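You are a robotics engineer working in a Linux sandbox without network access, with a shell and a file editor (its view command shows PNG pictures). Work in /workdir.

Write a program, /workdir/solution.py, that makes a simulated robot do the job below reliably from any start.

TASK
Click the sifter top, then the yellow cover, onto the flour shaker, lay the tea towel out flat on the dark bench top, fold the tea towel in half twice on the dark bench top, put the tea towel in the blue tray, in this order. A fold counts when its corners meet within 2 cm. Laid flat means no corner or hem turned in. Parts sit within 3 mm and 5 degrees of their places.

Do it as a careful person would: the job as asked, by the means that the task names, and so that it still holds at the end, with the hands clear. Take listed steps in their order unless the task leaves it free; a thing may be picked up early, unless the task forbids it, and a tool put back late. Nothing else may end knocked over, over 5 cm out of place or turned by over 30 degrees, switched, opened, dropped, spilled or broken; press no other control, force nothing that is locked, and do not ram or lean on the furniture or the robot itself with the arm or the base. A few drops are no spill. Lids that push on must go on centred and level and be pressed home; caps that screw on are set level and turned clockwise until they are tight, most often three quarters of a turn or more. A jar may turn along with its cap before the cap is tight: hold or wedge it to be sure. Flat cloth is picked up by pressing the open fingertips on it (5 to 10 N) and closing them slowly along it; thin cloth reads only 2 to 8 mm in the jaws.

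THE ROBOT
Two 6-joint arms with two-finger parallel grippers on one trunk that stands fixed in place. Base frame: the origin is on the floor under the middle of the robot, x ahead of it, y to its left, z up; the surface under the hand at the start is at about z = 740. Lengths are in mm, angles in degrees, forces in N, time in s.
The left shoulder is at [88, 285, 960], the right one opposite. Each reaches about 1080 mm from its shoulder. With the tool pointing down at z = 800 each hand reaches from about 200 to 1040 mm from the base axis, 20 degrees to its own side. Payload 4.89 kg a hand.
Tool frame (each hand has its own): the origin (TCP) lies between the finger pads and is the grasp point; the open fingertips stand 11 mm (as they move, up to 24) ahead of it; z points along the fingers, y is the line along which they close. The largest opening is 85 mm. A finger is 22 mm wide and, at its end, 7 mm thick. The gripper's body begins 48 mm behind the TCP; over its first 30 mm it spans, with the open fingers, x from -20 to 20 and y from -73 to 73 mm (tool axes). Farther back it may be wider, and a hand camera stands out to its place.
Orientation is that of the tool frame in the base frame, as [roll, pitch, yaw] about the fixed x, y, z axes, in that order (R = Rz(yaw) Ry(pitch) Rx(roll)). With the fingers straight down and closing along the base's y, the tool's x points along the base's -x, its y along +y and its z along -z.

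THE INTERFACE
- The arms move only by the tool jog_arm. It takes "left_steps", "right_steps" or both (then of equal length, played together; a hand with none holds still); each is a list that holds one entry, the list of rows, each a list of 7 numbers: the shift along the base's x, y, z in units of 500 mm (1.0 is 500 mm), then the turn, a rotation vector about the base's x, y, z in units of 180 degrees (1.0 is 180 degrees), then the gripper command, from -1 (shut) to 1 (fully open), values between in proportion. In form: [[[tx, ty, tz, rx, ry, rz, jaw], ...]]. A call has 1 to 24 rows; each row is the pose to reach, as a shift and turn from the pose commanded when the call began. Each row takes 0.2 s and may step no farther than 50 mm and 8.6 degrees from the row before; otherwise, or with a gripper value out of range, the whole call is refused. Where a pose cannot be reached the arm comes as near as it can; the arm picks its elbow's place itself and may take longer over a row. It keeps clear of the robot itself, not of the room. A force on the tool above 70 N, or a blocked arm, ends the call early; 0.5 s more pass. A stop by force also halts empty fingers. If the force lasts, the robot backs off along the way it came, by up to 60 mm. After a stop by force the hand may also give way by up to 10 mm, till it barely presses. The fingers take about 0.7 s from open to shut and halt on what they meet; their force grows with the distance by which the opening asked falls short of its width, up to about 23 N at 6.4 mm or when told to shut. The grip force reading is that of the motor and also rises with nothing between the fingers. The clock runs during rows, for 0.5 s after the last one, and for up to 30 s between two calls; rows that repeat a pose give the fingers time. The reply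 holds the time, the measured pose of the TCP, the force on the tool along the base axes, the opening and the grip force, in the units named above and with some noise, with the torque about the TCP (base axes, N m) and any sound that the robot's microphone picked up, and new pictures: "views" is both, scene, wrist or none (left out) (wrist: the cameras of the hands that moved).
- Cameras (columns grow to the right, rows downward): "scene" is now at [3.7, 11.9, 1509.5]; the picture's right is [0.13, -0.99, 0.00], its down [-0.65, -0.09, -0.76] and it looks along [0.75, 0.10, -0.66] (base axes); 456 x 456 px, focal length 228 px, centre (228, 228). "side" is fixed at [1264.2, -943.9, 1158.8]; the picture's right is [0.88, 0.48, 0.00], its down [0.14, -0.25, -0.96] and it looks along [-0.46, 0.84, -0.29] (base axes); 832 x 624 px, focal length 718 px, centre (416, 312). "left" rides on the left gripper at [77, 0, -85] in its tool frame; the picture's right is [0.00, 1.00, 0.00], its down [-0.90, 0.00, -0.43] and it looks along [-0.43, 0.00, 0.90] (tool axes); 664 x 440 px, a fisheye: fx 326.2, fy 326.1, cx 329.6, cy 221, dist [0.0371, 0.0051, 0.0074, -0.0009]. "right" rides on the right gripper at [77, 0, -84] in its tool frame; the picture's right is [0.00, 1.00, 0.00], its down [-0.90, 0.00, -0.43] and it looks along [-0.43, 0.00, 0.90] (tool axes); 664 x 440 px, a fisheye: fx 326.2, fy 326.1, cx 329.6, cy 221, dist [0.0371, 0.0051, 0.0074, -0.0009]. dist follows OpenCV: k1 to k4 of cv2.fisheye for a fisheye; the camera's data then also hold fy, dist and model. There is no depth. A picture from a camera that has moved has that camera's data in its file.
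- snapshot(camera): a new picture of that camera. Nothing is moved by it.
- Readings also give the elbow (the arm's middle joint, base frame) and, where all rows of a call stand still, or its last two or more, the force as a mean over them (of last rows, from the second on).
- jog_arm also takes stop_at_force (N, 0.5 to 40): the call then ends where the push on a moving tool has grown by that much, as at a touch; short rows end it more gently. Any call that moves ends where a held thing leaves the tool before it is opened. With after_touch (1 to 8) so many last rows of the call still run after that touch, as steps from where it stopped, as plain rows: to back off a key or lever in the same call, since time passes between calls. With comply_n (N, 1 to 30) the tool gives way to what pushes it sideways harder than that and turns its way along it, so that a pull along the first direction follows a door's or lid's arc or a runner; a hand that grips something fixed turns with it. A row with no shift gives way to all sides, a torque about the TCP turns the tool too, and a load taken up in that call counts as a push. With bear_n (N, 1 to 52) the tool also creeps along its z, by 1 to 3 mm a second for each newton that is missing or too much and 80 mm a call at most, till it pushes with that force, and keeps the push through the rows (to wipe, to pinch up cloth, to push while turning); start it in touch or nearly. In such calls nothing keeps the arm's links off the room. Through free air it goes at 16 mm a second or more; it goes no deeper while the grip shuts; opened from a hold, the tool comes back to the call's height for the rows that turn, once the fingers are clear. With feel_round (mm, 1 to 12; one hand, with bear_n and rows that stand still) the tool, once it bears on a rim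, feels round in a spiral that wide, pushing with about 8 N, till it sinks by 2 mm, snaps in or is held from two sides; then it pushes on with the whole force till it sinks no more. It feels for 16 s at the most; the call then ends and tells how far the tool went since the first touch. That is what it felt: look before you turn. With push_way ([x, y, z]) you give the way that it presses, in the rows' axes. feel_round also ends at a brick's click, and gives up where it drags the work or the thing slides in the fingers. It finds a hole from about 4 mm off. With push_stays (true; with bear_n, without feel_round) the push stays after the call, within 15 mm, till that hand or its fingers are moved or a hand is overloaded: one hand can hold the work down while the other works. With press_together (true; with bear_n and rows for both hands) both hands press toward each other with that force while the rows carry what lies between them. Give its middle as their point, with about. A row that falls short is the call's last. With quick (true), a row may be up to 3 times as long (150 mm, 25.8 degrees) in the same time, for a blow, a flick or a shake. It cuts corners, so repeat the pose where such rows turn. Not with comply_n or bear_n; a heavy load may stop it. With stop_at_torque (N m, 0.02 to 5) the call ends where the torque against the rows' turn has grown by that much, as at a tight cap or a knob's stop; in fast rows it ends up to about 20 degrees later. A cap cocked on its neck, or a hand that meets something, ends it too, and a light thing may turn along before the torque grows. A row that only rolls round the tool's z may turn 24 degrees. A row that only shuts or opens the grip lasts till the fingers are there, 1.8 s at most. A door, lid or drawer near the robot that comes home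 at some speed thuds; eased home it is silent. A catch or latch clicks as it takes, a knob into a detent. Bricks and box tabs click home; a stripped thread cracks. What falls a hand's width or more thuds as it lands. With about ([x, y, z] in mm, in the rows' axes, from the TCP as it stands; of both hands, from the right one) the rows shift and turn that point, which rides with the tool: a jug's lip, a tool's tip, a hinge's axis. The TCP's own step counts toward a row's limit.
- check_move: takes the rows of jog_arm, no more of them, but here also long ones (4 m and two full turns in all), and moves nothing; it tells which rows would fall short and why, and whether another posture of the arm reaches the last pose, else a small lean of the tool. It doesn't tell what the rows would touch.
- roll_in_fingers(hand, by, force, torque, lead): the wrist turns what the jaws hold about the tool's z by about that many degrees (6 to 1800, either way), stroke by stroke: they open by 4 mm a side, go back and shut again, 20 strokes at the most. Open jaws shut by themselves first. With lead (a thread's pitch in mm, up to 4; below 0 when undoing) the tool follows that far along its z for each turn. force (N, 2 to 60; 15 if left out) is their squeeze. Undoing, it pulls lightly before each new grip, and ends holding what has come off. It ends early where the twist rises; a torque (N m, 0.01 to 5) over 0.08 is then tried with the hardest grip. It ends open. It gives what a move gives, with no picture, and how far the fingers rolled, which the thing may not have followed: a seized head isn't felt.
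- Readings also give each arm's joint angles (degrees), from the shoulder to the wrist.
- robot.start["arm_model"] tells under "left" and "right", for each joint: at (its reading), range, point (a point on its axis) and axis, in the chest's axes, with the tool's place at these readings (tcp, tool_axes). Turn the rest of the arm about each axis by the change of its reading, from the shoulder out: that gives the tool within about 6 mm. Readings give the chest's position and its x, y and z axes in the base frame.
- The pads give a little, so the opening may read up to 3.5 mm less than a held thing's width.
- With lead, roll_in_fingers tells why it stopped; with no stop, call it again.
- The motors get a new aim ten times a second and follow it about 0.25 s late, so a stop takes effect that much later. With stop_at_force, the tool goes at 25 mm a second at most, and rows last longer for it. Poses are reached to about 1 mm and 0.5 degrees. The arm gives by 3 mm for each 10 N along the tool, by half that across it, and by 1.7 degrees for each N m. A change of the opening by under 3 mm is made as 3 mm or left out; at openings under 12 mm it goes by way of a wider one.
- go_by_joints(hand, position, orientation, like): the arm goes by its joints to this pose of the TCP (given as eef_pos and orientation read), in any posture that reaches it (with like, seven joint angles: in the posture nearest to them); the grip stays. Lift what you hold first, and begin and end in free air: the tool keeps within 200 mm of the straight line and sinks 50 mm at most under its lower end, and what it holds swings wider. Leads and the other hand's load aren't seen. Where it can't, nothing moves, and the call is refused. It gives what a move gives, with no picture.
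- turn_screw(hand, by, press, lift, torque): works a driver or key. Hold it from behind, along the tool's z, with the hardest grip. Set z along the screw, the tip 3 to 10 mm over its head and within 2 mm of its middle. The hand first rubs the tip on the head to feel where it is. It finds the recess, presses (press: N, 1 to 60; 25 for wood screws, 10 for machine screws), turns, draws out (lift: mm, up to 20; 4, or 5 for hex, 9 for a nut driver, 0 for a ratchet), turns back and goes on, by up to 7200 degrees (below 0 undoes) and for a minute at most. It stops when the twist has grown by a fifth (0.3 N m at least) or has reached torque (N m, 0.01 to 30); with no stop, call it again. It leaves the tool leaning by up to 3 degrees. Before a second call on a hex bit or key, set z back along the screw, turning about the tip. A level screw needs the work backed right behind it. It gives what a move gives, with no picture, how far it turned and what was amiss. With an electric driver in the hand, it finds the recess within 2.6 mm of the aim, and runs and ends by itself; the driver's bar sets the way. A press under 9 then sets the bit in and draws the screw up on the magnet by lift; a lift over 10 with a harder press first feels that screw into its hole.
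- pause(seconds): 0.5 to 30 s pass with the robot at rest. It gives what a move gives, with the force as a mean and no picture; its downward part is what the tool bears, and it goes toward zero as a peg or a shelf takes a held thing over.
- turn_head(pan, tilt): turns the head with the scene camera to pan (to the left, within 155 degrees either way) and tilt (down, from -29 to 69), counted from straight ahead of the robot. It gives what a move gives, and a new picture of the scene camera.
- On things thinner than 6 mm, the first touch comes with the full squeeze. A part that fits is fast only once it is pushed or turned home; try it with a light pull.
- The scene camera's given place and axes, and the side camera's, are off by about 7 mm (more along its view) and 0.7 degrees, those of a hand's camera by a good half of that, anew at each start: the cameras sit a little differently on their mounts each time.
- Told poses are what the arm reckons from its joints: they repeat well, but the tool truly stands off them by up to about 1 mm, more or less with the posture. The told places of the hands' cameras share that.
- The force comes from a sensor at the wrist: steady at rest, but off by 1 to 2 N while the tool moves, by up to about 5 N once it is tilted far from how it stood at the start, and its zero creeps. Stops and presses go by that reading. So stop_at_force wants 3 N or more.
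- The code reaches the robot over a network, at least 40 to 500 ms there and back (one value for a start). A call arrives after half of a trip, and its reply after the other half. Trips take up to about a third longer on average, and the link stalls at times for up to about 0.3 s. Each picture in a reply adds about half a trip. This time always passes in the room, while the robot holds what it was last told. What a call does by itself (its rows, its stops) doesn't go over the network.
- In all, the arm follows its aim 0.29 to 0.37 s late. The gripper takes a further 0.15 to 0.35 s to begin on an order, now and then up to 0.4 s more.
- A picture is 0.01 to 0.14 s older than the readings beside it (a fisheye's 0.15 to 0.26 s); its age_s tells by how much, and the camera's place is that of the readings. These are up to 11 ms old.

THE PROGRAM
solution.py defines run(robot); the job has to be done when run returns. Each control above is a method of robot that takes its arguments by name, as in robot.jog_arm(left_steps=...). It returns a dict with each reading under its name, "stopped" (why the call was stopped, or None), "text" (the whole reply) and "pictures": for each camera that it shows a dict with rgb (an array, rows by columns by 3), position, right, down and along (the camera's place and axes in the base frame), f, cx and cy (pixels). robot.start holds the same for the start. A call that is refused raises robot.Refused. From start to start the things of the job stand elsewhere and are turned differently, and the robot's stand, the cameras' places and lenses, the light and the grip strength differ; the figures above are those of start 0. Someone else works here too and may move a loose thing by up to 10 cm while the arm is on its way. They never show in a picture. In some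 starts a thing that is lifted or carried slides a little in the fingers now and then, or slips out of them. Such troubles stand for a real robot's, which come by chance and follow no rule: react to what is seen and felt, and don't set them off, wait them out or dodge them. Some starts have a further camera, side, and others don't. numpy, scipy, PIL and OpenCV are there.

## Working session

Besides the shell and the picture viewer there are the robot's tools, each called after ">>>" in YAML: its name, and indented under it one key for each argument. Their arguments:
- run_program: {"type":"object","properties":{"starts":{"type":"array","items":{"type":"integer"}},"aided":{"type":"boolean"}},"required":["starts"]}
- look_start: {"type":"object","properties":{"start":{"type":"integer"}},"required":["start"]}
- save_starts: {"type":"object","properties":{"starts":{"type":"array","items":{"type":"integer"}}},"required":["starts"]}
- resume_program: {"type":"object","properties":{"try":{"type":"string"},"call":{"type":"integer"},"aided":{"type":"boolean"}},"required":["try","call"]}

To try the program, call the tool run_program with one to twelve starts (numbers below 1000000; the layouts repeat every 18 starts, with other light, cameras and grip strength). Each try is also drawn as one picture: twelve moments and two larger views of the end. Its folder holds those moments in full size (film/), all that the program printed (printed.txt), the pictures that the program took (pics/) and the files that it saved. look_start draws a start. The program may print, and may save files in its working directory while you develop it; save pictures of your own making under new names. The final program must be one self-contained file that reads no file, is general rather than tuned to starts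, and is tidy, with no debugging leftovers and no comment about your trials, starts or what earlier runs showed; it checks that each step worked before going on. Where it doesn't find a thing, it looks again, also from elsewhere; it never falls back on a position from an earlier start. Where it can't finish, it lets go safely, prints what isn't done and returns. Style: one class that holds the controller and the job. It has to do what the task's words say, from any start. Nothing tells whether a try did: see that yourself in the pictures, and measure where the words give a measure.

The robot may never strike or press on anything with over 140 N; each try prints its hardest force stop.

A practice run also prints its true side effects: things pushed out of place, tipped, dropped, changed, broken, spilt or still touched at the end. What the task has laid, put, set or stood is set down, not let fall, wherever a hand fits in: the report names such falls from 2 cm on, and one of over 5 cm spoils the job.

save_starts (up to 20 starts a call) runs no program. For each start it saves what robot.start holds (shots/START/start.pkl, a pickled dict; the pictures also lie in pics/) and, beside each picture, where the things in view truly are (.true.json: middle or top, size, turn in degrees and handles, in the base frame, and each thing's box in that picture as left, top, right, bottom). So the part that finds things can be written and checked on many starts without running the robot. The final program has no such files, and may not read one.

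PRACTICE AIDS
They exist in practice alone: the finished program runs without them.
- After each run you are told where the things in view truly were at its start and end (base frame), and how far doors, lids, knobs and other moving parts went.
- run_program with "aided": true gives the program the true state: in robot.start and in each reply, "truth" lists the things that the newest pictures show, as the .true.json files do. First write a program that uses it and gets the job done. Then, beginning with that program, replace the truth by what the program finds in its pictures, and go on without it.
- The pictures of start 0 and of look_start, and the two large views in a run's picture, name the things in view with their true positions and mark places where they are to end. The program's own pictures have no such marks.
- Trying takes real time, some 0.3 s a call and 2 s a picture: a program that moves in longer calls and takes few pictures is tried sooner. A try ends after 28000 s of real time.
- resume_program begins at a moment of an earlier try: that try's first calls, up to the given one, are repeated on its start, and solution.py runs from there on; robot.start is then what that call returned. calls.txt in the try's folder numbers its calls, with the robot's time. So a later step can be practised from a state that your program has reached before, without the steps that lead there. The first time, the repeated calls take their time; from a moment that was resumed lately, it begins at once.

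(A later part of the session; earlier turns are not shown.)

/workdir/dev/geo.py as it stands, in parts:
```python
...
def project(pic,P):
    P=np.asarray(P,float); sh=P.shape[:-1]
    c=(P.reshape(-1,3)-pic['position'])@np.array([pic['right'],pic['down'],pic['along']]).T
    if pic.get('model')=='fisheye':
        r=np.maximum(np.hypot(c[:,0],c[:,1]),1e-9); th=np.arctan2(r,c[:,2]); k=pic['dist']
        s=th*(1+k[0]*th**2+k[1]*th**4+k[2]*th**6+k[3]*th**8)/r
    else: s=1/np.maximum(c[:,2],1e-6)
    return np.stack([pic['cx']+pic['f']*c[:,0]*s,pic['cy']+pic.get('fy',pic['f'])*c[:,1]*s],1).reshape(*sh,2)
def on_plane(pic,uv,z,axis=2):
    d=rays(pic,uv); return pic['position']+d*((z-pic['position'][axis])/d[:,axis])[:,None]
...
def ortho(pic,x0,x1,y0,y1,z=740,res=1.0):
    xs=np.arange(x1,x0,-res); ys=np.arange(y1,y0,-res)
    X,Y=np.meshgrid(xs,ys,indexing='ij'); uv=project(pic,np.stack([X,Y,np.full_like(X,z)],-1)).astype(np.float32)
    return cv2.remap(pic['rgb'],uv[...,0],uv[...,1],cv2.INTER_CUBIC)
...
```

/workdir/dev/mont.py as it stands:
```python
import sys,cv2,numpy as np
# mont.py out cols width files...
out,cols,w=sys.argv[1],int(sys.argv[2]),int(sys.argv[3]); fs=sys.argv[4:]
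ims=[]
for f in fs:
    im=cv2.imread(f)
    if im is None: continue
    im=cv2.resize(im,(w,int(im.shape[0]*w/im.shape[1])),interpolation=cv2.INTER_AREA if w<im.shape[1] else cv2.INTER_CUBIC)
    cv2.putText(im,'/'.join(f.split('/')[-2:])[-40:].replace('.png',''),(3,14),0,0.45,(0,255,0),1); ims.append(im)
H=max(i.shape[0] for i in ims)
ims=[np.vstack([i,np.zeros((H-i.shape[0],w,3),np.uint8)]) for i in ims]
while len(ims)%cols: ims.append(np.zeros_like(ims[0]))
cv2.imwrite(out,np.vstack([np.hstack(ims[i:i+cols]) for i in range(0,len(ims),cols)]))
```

>>> run_program:
  starts: [1,4,7,8,10,15]
  aided: true

```text
start 1: the program ran to its end; ended at 20 s after 16 calls; force stops 0; side effects: none; picture: runs/008_start1/film.png
truly, at the start (base frame, mm): flour shaker middle [832.0, 403.0, 784.0], turned 114.0 degrees; sifter top middle [701.0, 624.0, 751.0], turned -149.0 degrees; shaker cover middle [743.0, 432.0, 747.0], turned -81.0 degrees; tea towel middle [831.0, 166.0, 761.0], its own corners [[798.0, 280.0, 741.0], [765.0, 195.0, 741.0], [935.0, 70.0, 741.0], [820.0, 113.0, 773.0]], 19% lying open; dark bench top top [885.0, 100.0, 740.0], turned -90.0 degrees; linen tray top [780.0, -245.0, 744.0], turned -90.0 degrees; blue tray middle [780.0, -245.0, 755.0], turned -90.0 degrees
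truly, at the end (base frame, mm): flour shaker middle [832.0, 403.0, 784.0], turned 114.0 degrees; sifter top middle [701.0, 624.0, 751.0], turned -149.0 degrees; shaker cover middle [743.0, 432.0, 747.0], turned -81.0 degrees; tea towel middle [831.0, 166.0, 761.0], its own corners [[798.0, 280.0, 741.0], [765.0, 195.0, 741.0], [935.0, 70.0, 741.0], [820.0, 113.0, 773.0]], 19% lying open; dark bench top top [885.0, 100.0, 740.0], turned -90.0 degrees; linen tray top [780.0, -245.0, 744.0], turned -90.0 degrees; blue tray middle [780.0, -245.0, 755.0], turned -90.0 degrees
real 35.24227285385132 19.6

start 4: the program ran to its end; ended at 24 s after 16 calls; force stops 0; side effects: none; picture: runs/008_start4/film.png
truly, at the start (base frame, mm): flour shaker middle [917.0, 555.0, 784.0], turned 132.0 degrees; sifter top middle [867.0, 379.0, 751.0], turned 164.0 degrees; shaker cover middle [649.0, 433.0, 747.0], turned -78.0 degrees; tea towel middle [885.0, 186.0, 762.0], its own corners [[887.0, 308.0, 741.0], [835.0, 232.0, 741.0], [954.0, 75.0, 741.0], [844.0, 107.0, 768.0]], 17% lying open; dark bench top top [885.0, 150.0, 740.0], turned -90.0 degrees; linen tray top [780.0, -195.0, 744.0], turned -90.0 degrees; blue tray middle [780.0, -195.0, 755.0], turned -90.0 degrees
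truly, at the end (base frame, mm): flour shaker middle [917.0, 555.0, 784.0], turned 132.0 degrees; sifter top middle [867.0, 379.0, 751.0], turned 164.0 degrees; shaker cover middle [649.0, 433.0, 747.0], turned -78.0 degrees; tea towel middle [885.0, 186.0, 762.0], its own corners [[887.0, 308.0, 741.0], [835.0, 232.0, 741.0], [954.0, 75.0, 741.0], [844.0, 107.0, 768.0]], 17% lying open; dark bench top top [885.0, 150.0, 740.0], turned -90.0 degrees; linen tray top [780.0, -195.0, 744.0], turned -90.0 degrees; blue tray middle [780.0, -195.0, 755.0], turned -90.0 degrees
real 36.419479846954346 23.7

start 7: the program ran to its end; ended at 25 s after 16 calls; force stops 0; side effects: none; picture: runs/008_start7/film.png
truly, at the start (base frame, mm): flour shaker middle [920.0, 410.0, 784.0], turned 164.0 degrees; sifter top middle [774.0, 506.0, 751.0], turned 6.0 degrees; shaker cover middle [672.0, 404.0, 747.0], turned -39.0 degrees; tea towel middle [890.0, 154.0, 762.0], its own corners [[881.0, 279.0, 743.0], [835.0, 191.0, 741.0], [973.0, 38.0, 759.0], [909.0, 105.0, 749.0]], 20% lying open; dark bench top top [885.0, 100.0, 740.0], turned -90.0 degrees; linen tray top [780.0, -245.0, 744.0], turned -90.0 degrees
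truly, at the end (base frame, mm): flour shaker middle [920.0, 410.0, 784.0], turned 164.0 degrees; sifter top middle [774.0, 506.0, 751.0], turned 6.0 degrees; shaker cover middle [672.0, 404.0, 747.0], turned -39.0 degrees; tea towel middle [890.0, 154.0, 762.0], its own corners [[881.0, 279.0, 743.0], [835.0, 191.0, 741.0], [973.0, 38.0, 759.0], [909.0, 105.0, 749.0]], 20% lying open; dark bench top top [885.0, 100.0, 740.0], turned -90.0 degrees; linen tray top [780.0, -245.0, 744.0], turned -90.0 degrees; blue tray middle [780.0, -245.0, 755.0], turned -90.0 degrees
real 37.72985291481018 24.5

start 8: the program ran to its end; ended at 23 s after 16 calls; force stops 0; side effects: none; picture: runs/008_start8/film.png
truly, at the start (base frame, mm): flour shaker middle [740.0, 505.0, 784.0], turned -53.0 degrees; sifter top middle [847.0, 653.0, 751.0], turned -52.0 degrees; shaker cover middle [726.0, 636.0, 747.0], turned -70.0 degrees; tea towel middle [880.0, 198.0, 762.0], its own corners [[869.0, 319.0, 741.0], [824.0, 225.0, 741.0], [948.0, 86.0, 741.0], [873.0, 159.0, 779.0]], 19% lying open; dark bench top top [885.0, 200.0, 740.0], turned -90.0 degrees; linen tray top [780.0, -145.0, 744.0], turned -90.0 degrees; blue tray middle [780.0, -145.0, 755.0], turned -90.0 degrees
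truly, at the end (base frame, mm): flour shaker middle [740.0, 505.0, 784.0], turned -53.0 degrees; sifter top middle [847.0, 653.0, 751.0], turned -52.0 degrees; shaker cover middle [726.0, 636.0, 747.0], turned -70.0 degrees; tea towel middle [880.0, 198.0, 762.0], its own corners [[869.0, 319.0, 741.0], [824.0, 225.0, 741.0], [948.0, 86.0, 741.0], [873.0, 159.0, 779.0]], 19% lying open; dark bench top top [885.0, 200.0, 740.0], turned -90.0 degrees; linen tray top [780.0, -145.0, 744.0], turned -90.0 degrees; blue tray middle [780.0, -145.0, 755.0], turned -90.0 degrees
real 39.25225019454956 22.4

start 10: the program ran to its end; ended at 29 s after 16 calls; force stops 0; side effects: none; picture: runs/008_start10/film.png
truly, at the start (base frame, mm): flour shaker middle [792.0, 510.0, 784.0], turned 47.0 degrees; sifter top middle [760.0, 381.0, 751.0], turned 56.0 degrees; shaker cover middle [764.0, 614.0, 747.0], turned 111.0 degrees; tea towel middle [884.0, 168.0, 760.0], its own corners [[858.0, 278.0, 741.0], [831.0, 192.0, 741.0], [988.0, 59.0, 741.0], [870.0, 111.0, 766.0]], 18% lying open; dark bench top top [885.0, 100.0, 740.0], turned -90.0 degrees; linen tray top [780.0, -245.0, 744.0], turned -90.0 degrees; blue tray middle [780.0, -245.0, 755.0], turned -90.0 degrees
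truly, at the end (base frame, mm): flour shaker middle [792.0, 510.0, 784.0], turned 47.0 degrees; sifter top middle [760.0, 381.0, 751.0], turned 56.0 degrees; shaker cover middle [764.0, 614.0, 747.0], turned 111.0 degrees; tea towel middle [884.0, 168.0, 760.0], its own corners [[858.0, 278.0, 741.0], [831.0, 192.0, 741.0], [988.0, 59.0, 741.0], [870.0, 111.0, 766.0]], 18% lying open; dark bench top top [885.0, 100.0, 740.0], turned -90.0 degrees; linen tray top [780.0, -245.0, 744.0], turned -90.0 degrees; blue tray middle [780.0, -245.0, 755.0], turned -90.0 degrees
real 41.57125234603882 27.8

start 15: the program ran to its end; ended at 29 s after 16 calls; force stops 0; side effects: none; picture: runs/008_start15/film.png
truly, at the start (base frame, mm): flour shaker middle [708.0, 327.0, 784.0], turned -50.0 degrees; sifter top middle [735.0, 459.0, 751.0], turned 171.0 degrees; shaker cover middle [735.0, 608.0, 747.0], turned -6.0 degrees; tea towel middle [830.0, 204.0, 761.0], its own corners [[818.0, 326.0, 741.0], [769.0, 244.0, 741.0], [903.0, 84.0, 754.0], [823.0, 116.0, 776.0]], 19% lying open; dark bench top top [885.0, 200.0, 740.0], turned -90.0 degrees; linen tray top [780.0, -145.0, 744.0], turned -90.0 degrees; blue tray middle [780.0, -145.0, 755.0], turned -90.0 degrees
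truly, at the end (base frame, mm): flour shaker middle [708.0, 327.0, 784.0], turned -50.0 degrees; sifter top middle [735.0, 459.0, 751.0], turned 171.0 degrees; shaker cover middle [735.0, 608.0, 747.0], turned -6.0 degrees; tea towel middle [830.0, 204.0, 761.0], its own corners [[818.0, 326.0, 741.0], [769.0, 244.0, 741.0], [903.0, 84.0, 754.0], [823.0, 116.0, 776.0]], 19% lying open; dark bench top top [885.0, 200.0, 740.0], turned -90.0 degrees; linen tray top [780.0, -145.0, 744.0], turned -90.0 degrees; blue tray middle [780.0, -145.0, 755.0], turned -90.0 degrees
real 44.20223116874695 28.3
```

```bash
cd /workdir; ls -l --time-style=full-iso runs/*/solution.py runs/*/printed.txt | tail -12
```

```text
-rw-r--r-- 1 agent agent   28 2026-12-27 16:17:39.047392160 +0000 runs/008_start1/printed.txt
-rw-r--r-- 1 agent agent 6636 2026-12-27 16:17:02.804668517 +0000 runs/008_start1/solution.py
-rw-r--r-- 1 agent agent   28 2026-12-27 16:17:45.047392447 +0000 runs/008_start10/printed.txt
-rw-r--r-- 1 agent agent 6636 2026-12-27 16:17:02.519093572 +0000 runs/008_start10/solution.py
-rw-r--r-- 1 agent agent   28 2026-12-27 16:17:49.407392655 +0000 runs/008_start15/printed.txt
-rw-r--r-- 1 agent agent 6636 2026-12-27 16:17:04.344298481 +0000 runs/008_start15/solution.py
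-rw-r--r-- 1 agent agent   29 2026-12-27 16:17:40.327392221 +0000 runs/008_start4/printed.txt
-rw-r--r-- 1 agent agent 6636 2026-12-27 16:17:03.009055802 +0000 runs/008_start4/solution.py
-rw-r--r-- 1 agent agent   28 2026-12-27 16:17:41.167392261 +0000 runs/008_start7/printed.txt
-rw-r--r-- 1 agent agent 6636 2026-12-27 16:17:02.129683521 +0000 runs/008_start7/solution.py
-rw-r--r-- 1 agent agent   28 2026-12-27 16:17:44.919392441 +0000 runs/008_start8/printed.txt
-rw-r--r-- 1 agent agent 6636 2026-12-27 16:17:04.848423773 +0000 runs/008_start8/solution.py
```

```bash
cd /workdir; python3 dev/mont.py tmp/a.png 3 600 runs/008_start{1,8,10,15}/{v0,n1_0,n2_1}.png
```

```text
(no output)
```

View /workdir/tmp/a.png

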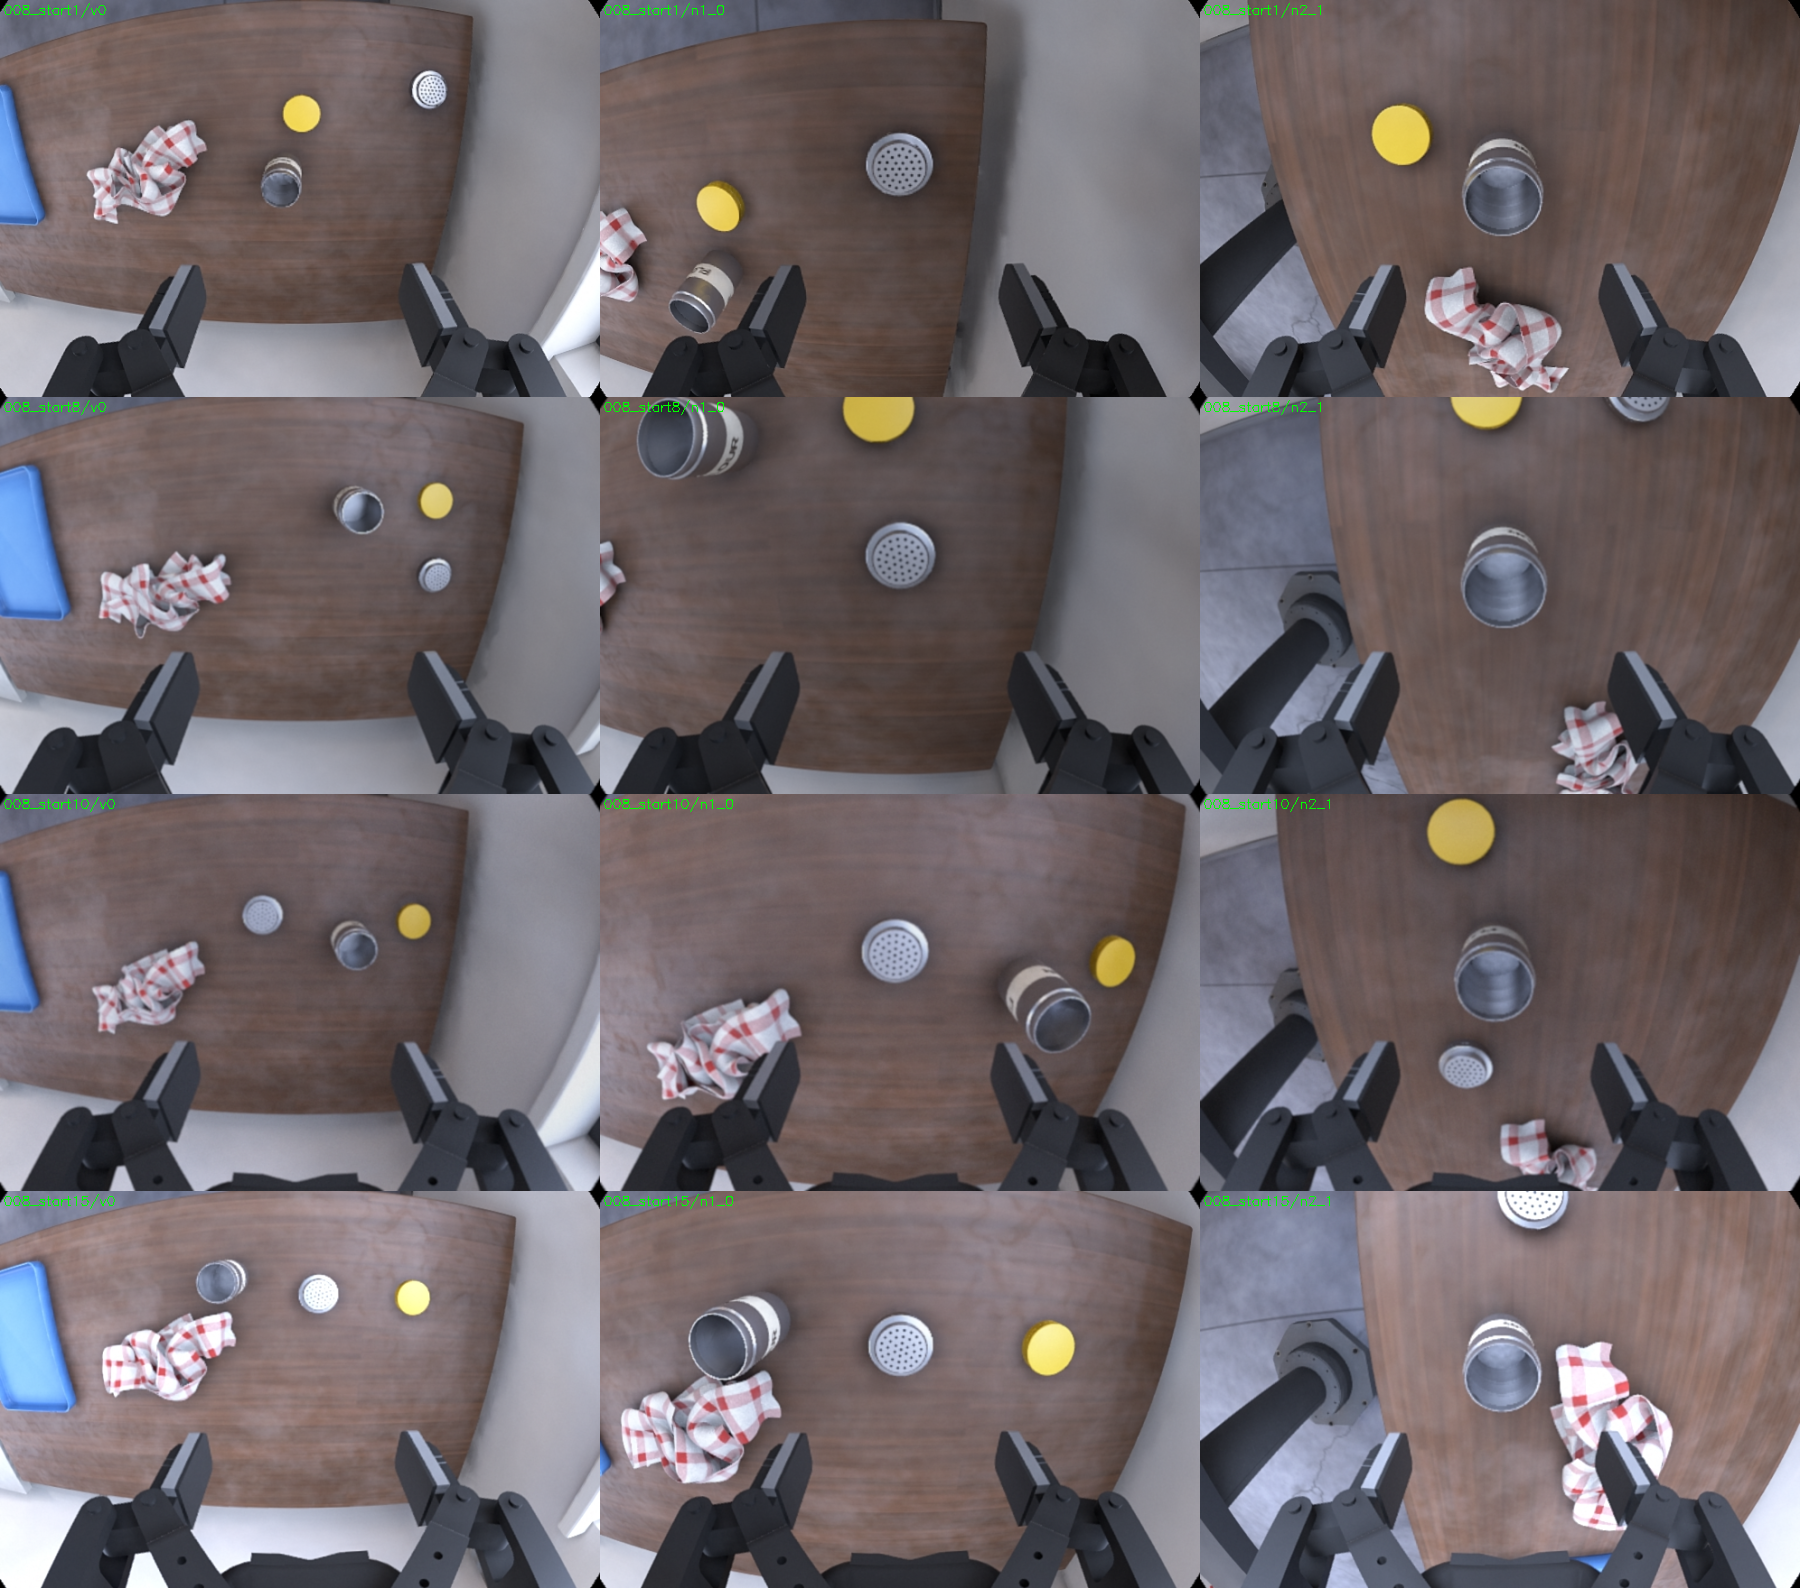

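```bash
cd /workdir/dev; cat > cal_test.py <<'EOF'
from geo import *
import time, itertools
from scipy.optimize import least_squares
def load(r,t): return pickle.load(open(f'/workdir/runs/{r}/{t}.pkl','rb'))
def fixed(pic,x):
    A=np.array([pic['right'],pic['down'],pic['along']]); B=Rot.from_rotvec(x[3:]/1000).as_matrix()@A
    return dict(pic,position=pic['position']+x[:3]@A,right=B[0],down=B[1],along=B[2])
def grain(pic,box):
    x0,x1,y0,y1=box
    X,Y=np.meshgrid(np.arange(x0,x1,1.0),np.arange(y0,y1,1.0),indexing='ij')
    uv=project(pic,np.stack([X,Y,np.full_like(X,740)],-1)).astype(np.float32)
    im=cv2.remap(pic['rgb'].astype(np.float32),uv[...,0],uv[...,1],cv2.INTER_LINEAR)
    ok=(uv[...,0]>30)&(uv[...,0]<634)&(uv[...,1]>3)&(uv[...,1]<270)
    med=np.median(im[ok],0); L=np.log(cv2.GaussianBlur(im,(0,0),1.5)+5)-np.log(med+5)
    ok&=(np.abs(L[...,1])<0.4)&(np.abs(L[...,0]-L[...,2])<0.2)
    g=L-cv2.GaussianBlur(L,(0,0),6)
    return g,ok
def matches(a,b,box,N=56,S=16):
    (ga,oa),(gb,ob)=a,b; out=[]
    for i in range(S,ga.shape[0]-N-S,28):
        for j in range(S,ga.shape[1]-N-S,28):
            if not(oa[i-4:i+N+4,j-4:j+N+4].all() and ob[i-4:i+N+4,j-4:j+N+4].all()): continue
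            m=cv2.matchTemplate(gb[i-S:i+N+S,j-S:j+N+S],ga[i:i+N,j:j+N],cv2.TM_CCOEFF_NORMED)
            u,v=np.unravel_index(m.argmax(),m.shape)
            if m[u,v]<0.5 or min(u,v)==0 or max(u,v)==2*S: continue
            du=(m[u-1,v]-m[u+1,v])/(2*(m[u-1,v]-2*m[u,v]+m[u+1,v])); dv=(m[u,v-1]-m[u,v+1])/(2*(m[u,v-1]-2*m[u,v]+m[u,v+1]))
            p=np.array([box[0]+i+N/2,box[2]+j+N/2,740]); out.append([p,p+[u+du-S,v+dv-S,0],[m[u,v],0,0]])
    return np.array(out)
def cover(pic):
    im=pic['rgb'].astype(float); m=((im[...,0]+im[...,1])/2-im[...,2])>60
    v,u=np.nonzero(m)
    if len(u)<50: return None
    br=im[v,u,1]; k=br>0.85*np.percentile(br,80)
    c=on_plane(pic,np.c_[u,v][k],754).mean(0)
    o=ortho(pic,c[0]-45,c[0]+45,c[1]-45,c[1]+45,754,0.5).astype(float)
    g=o[...,1]; t=np.median(g[70:110,70:110]); i,j=np.nonzero((g>0.8*t)&(o[...,1]-o[...,2]>25))
    return np.array([c[0]+45-i.mean()*.5,c[1]+45-j.mean()*.5,np.sqrt(len(i)/np.pi)*.5])
if __name__=='__main__':
  for s in (1,4,7,8,10,15):
    r=f'008_start{s}'; names=['v0','v1','n0_0','n0_1','n1_0','n2_0','n2_1']
    D={n:load(r,n) for n in names}; P={n:D[n]['pic'] for n in names}; T=D['v0']['truth']
    t=time.time(); box=(600,1000,100,660); x=np.zeros(6)
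    for it in range(2):
        F={n:fixed(P[n],x) for n in names}; G={n:grain(F[n],box) for n in names}; obs=[]
        for a,b in itertools.combinations(names,2):
            M=matches(G[a],G[b],box)
            if len(M): obs.append((a,b,project(F[a],M[:,0]),project(F[b],M[:,1]),M[:,2,0].mean()))
        def res(x): return np.concatenate([(on_plane(fixed(P[a],x),ua,740)-on_plane(fixed(P[b],x),ub,740))[:,:2].ravel() for a,b,ua,ub,_ in obs]+[x*0.05])
        x=least_squares(res,x,loss='cauchy',f_scale=0.7).x
        print(s,x,sum(len(o[2]) for o in obs),'med res %.2f'%np.median(np.abs(res(x))),'t %.1f'%(time.time()-t))
    print('  ',[(a,b,len(u),round(m,2)) for a,b,u,_,m in obs if a=='v0'])
    c=T['shaker cover']['centre'][:2]+[27.5]
    for xx in (x*0,x): print('   ',[ (cover(fixed(P[n],xx))-c).round(1).tolist() for n in names if cover(P[n]) is not None])
EOF
python3 cal_test.py
```

```text
1 [-0.6 -7.  -1.6  2.2  7.8 -5.3] 502 med res 0.38 t 1.4
1 [-0.5 -7.  -1.6  2.4  7.9 -5.4] 491 med res 0.38 t 2.5
   [('v0', 'v1', 67, np.float64(0.82)), ('v0', 'n0_0', 56, np.float64(0.9)), ('v0', 'n0_1', 26, np.float64(0.83)), ('v0', 'n1_0', 23, np.float64(0.78)), ('v0', 'n2_0', 37, np.float64(0.86)), ('v0', 'n2_1', 28, np.float64(0.85))]
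    [[5.9, 3.9, -0.9], [4.1, 5.5, -0.8], [6.8, 2.6, -0.6], [-0.7, 7.5, -0.8], [8.8, 3.0, -1.0], [5.8, 2.9, -0.7], [2.1, -6.7, -0.8]]
    [[-0.3, 0.7, -0.9], [0.1, 0.4, -1.0], [-0.1, 0.2, -0.8], [0.5, 0.2, -0.9], [0.5, 0.5, -1.0], [-0.3, 1.0, -0.9], [0.3, 0.7, -0.9]]
4 [-3.8 -0.   0.1 -5.1  0.5 -0.1] 456 med res 0.33 t 1.3
4 [-3.8 -0.1  0.  -4.9  0.5 -0.2] 453 med res 0.35 t 2.4
   [('v0', 'v1', 88, np.float64(0.75)), ('v0', 'n0_0', 38, np.float64(0.76)), ('v0', 'n0_1', 31, np.float64(0.81)), ('v0', 'n1_0', 45, np.float64(0.75)), ('v0', 'n2_0', 15, np.float64(0.81)), ('v0', 'n2_1', 32, np.float64(0.77))]
    [[3.7, 4.9, -0.9], [9.4, 3.1, -5.3], [2.8, 4.5, -0.7], [-2.2, 2.9, -0.7], [5.5, -0.3, -1.0]]
    [[1.5, 0.9, -0.9], [7.3, -1.0, -5.3], [1.4, 0.5, -0.7], [1.5, 0.7, -0.8], [2.5, 1.9, -1.2]]
7 [-1.8  6.2  1.8 -6.7  1.1 -1.1] 516 med res 0.29 t 1.4
7 [-1.8  6.1  1.9 -6.5  1.  -1.1] 547 med res 0.30 t 2.6
   [('v0', 'v1', 86, np.float64(0.7)), ('v0', 'n0_0', 48, np.float64(0.72)), ('v0', 'n0_1', 32, np.float64(0.77)), ('v0', 'n1_0', 48, np.float64(0.72)), ('v0', 'n2_0', 40, np.float64(0.76)), ('v0', 'n2_1', 27, np.float64(0.75))]
    [[-4.8, 3.8, -1.0], [-3.1, 3.0, -2.6], [-6.7, 4.1, -0.9], [-4.5, -2.8, -0.8], [-5.8, 4.3, -1.0], [1.5, 6.0, -0.9]]
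    [[-1.4, 1.8, -1.0], [0.7, 1.6, -2.5], [-1.9, 2.1, -0.8], [-1.6, 1.5, -0.8], [-1.4, 1.9, -0.9], [-1.1, 1.5, -0.9]]
8 [-2.8  0.3  8.9 -5.3 -1.8 -0.1] 528 med res 0.30 t 1.3
8 [-2.8  0.3  8.9 -5.3 -1.7 -0.1] 456 med res 0.30 t 2.4
   [('v0', 'v1', 97, np.float64(0.82)), ('v0', 'n0_0', 16, np.float64(0.74)), ('v0', 'n0_1', 17, np.float64(0.89)), ('v0', 'n1_0', 25, np.float64(0.81)), ('v0', 'n2_0', 53, np.float64(0.8)), ('v0', 'n2_1', 29, np.float64(0.87))]
    [[-0.2, 5.6, -0.6], [-0.0, 10.2, -0.6], [0.8, 2.1, 0.2], [-1.6, 0.2, -0.0], [3.4, 1.5, -4.5], [0.1, 6.2, -0.0], [2.5, -8.8, -9.4]]
    [[0.7, -0.3, -1.1], [0.7, -0.5, -1.0], [1.0, -0.4, -0.8], [0.7, -0.0, -1.0], [7.5, -0.4, -5.2], [0.7, -0.7, -1.0], [0.4, -13.0, -10.0]]
10 [ 0.5  0.  -3.1 -1.5 -6.9  5.8] 507 med res 0.27 t 1.3
10 [ 0.5  0.  -3.1 -1.5 -6.9  5.8] 506 med res 0.26 t 2.3
   [('v0', 'v1', 88, np.float64(0.76)), ('v0', 'n0_0', 21, np.float64(0.77)), ('v0', 'n0_1', 21, np.float64(0.82)), ('v0', 'n1_0', 56, np.float64(0.82)), ('v0', 'n2_0', 26, np.float64(0.81)), ('v0', 'n2_1', 33, np.float64(0.81))]
    [[0.3, -4.7, -1.3], [2.9, -8.3, -1.3], [-1.2, -2.2, -1.3], [0.0, 0.2, -1.2], [-0.1, -5.6, -1.3], [-0.4, -3.3, -1.3], [-3.0, -1.7, -1.4]]
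    [[-2.5, -0.5, -1.1], [-2.0, -0.7, -1.0], [-2.0, -0.1, -1.0], [-2.1, -0.3, -0.9], [-2.5, -0.2, -0.9], [-2.3, -0.1, -1.0], [-2.1, 0.0, -1.1]]
15 [-2.9  1.5 -9.4  6.6 -3.8 -7.3] 508 med res 0.22 t 1.3
15 [-3.   1.5 -9.5  6.6 -4.  -7.3] 520 med res 0.21 t 2.5
   [('v0', 'v1', 101, np.float64(0.87)), ('v0', 'n0_0', 23, np.float64(0.71)), ('v0', 'n0_1', 39, np.float64(0.91)), ('v0', 'n1_0', 31, np.float64(0.91)), ('v0', 'n2_0', 41, np.float64(0.85)), ('v0', 'n2_1', 38, np.float64(0.94))]
    [[-1.3, -4.0, -1.5], [-2.9, -13.0, -1.8], [-1.2, 1.9, -2.0], [-0.7, -1.3, -2.0], [-2.0, -4.3, -2.1], [-3.8, -10.8, -2.3], [nan, nan, -27.5]]
    [[1.1, 0.1, -0.8], [1.0, 0.2, -1.0], [0.8, 0.3, -1.0], [1.3, 0.4, -0.9], [1.0, 0.4, -0.9], [1.3, 0.4, -0.9], [nan, nan, -27.5]]/workdir/dev/cal_test.py:37: RuntimeWarning: Mean of empty slice.
  return np.array([c[0]+45-i.mean()*.5,c[1]+45-j.mean()*.5,np.sqrt(len(i)/np.pi)*.5])
numpy/_core/_methods.py:144: RuntimeWarning: invalid value encountered in scalar divide
  ret = ret.dtype.type(ret / rcount)
```

```bash
cd /workdir/dev; cat > t1.py <<'EOF'
from cal_test import *
X={1:[-0.5,-7,-1.6,2.4,7.9,-5.4],4:[-3.8,-0.1,0,-4.9,.5,-.2],7:[-1.8,6.1,1.9,-6.5,1,-1.1],8:[-2.8,.3,8.9,-5.3,-1.7,-.1],10:[.5,0,-3.1,-1.5,-6.9,5.8],15:[-3,1.5,-9.5,6.6,-4,-7.3]}
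if __name__=='__main__':
  rows=[]
  for s in (1,7,10,15):
    row=[]
    for n,name,z in (('n0_0','shaker cover',754),('n1_0','sifter top',762),('v0','sifter top',762),('n2_0','flour shaker',828),('n2_1','flour shaker',828),('v0','flour shaker',828)):
        d=load(f'008_start{s}',n); c=d['truth'][name]['centre']
        o=ortho(fixed(d['pic'],np.array(X[s])),c[0]-45,c[0]+45,c[1]-45,c[1]+45,z,0.3)
        for r in (20,25,30): 
            for a in range(0,360,30): cv2.circle(o,(int(150+r/0.3*np.cos(np.radians(a))),int(150+r/0.3*np.sin(np.radians(a)))),1,(0,255,0),-1)
        row.append(o[:,:,::-1])
    rows.append(np.hstack(row))
  cv2.imwrite('../tmp/a.png',np.vstack(rows))
EOF
python3 t1.py
```

```text
(no output)
```

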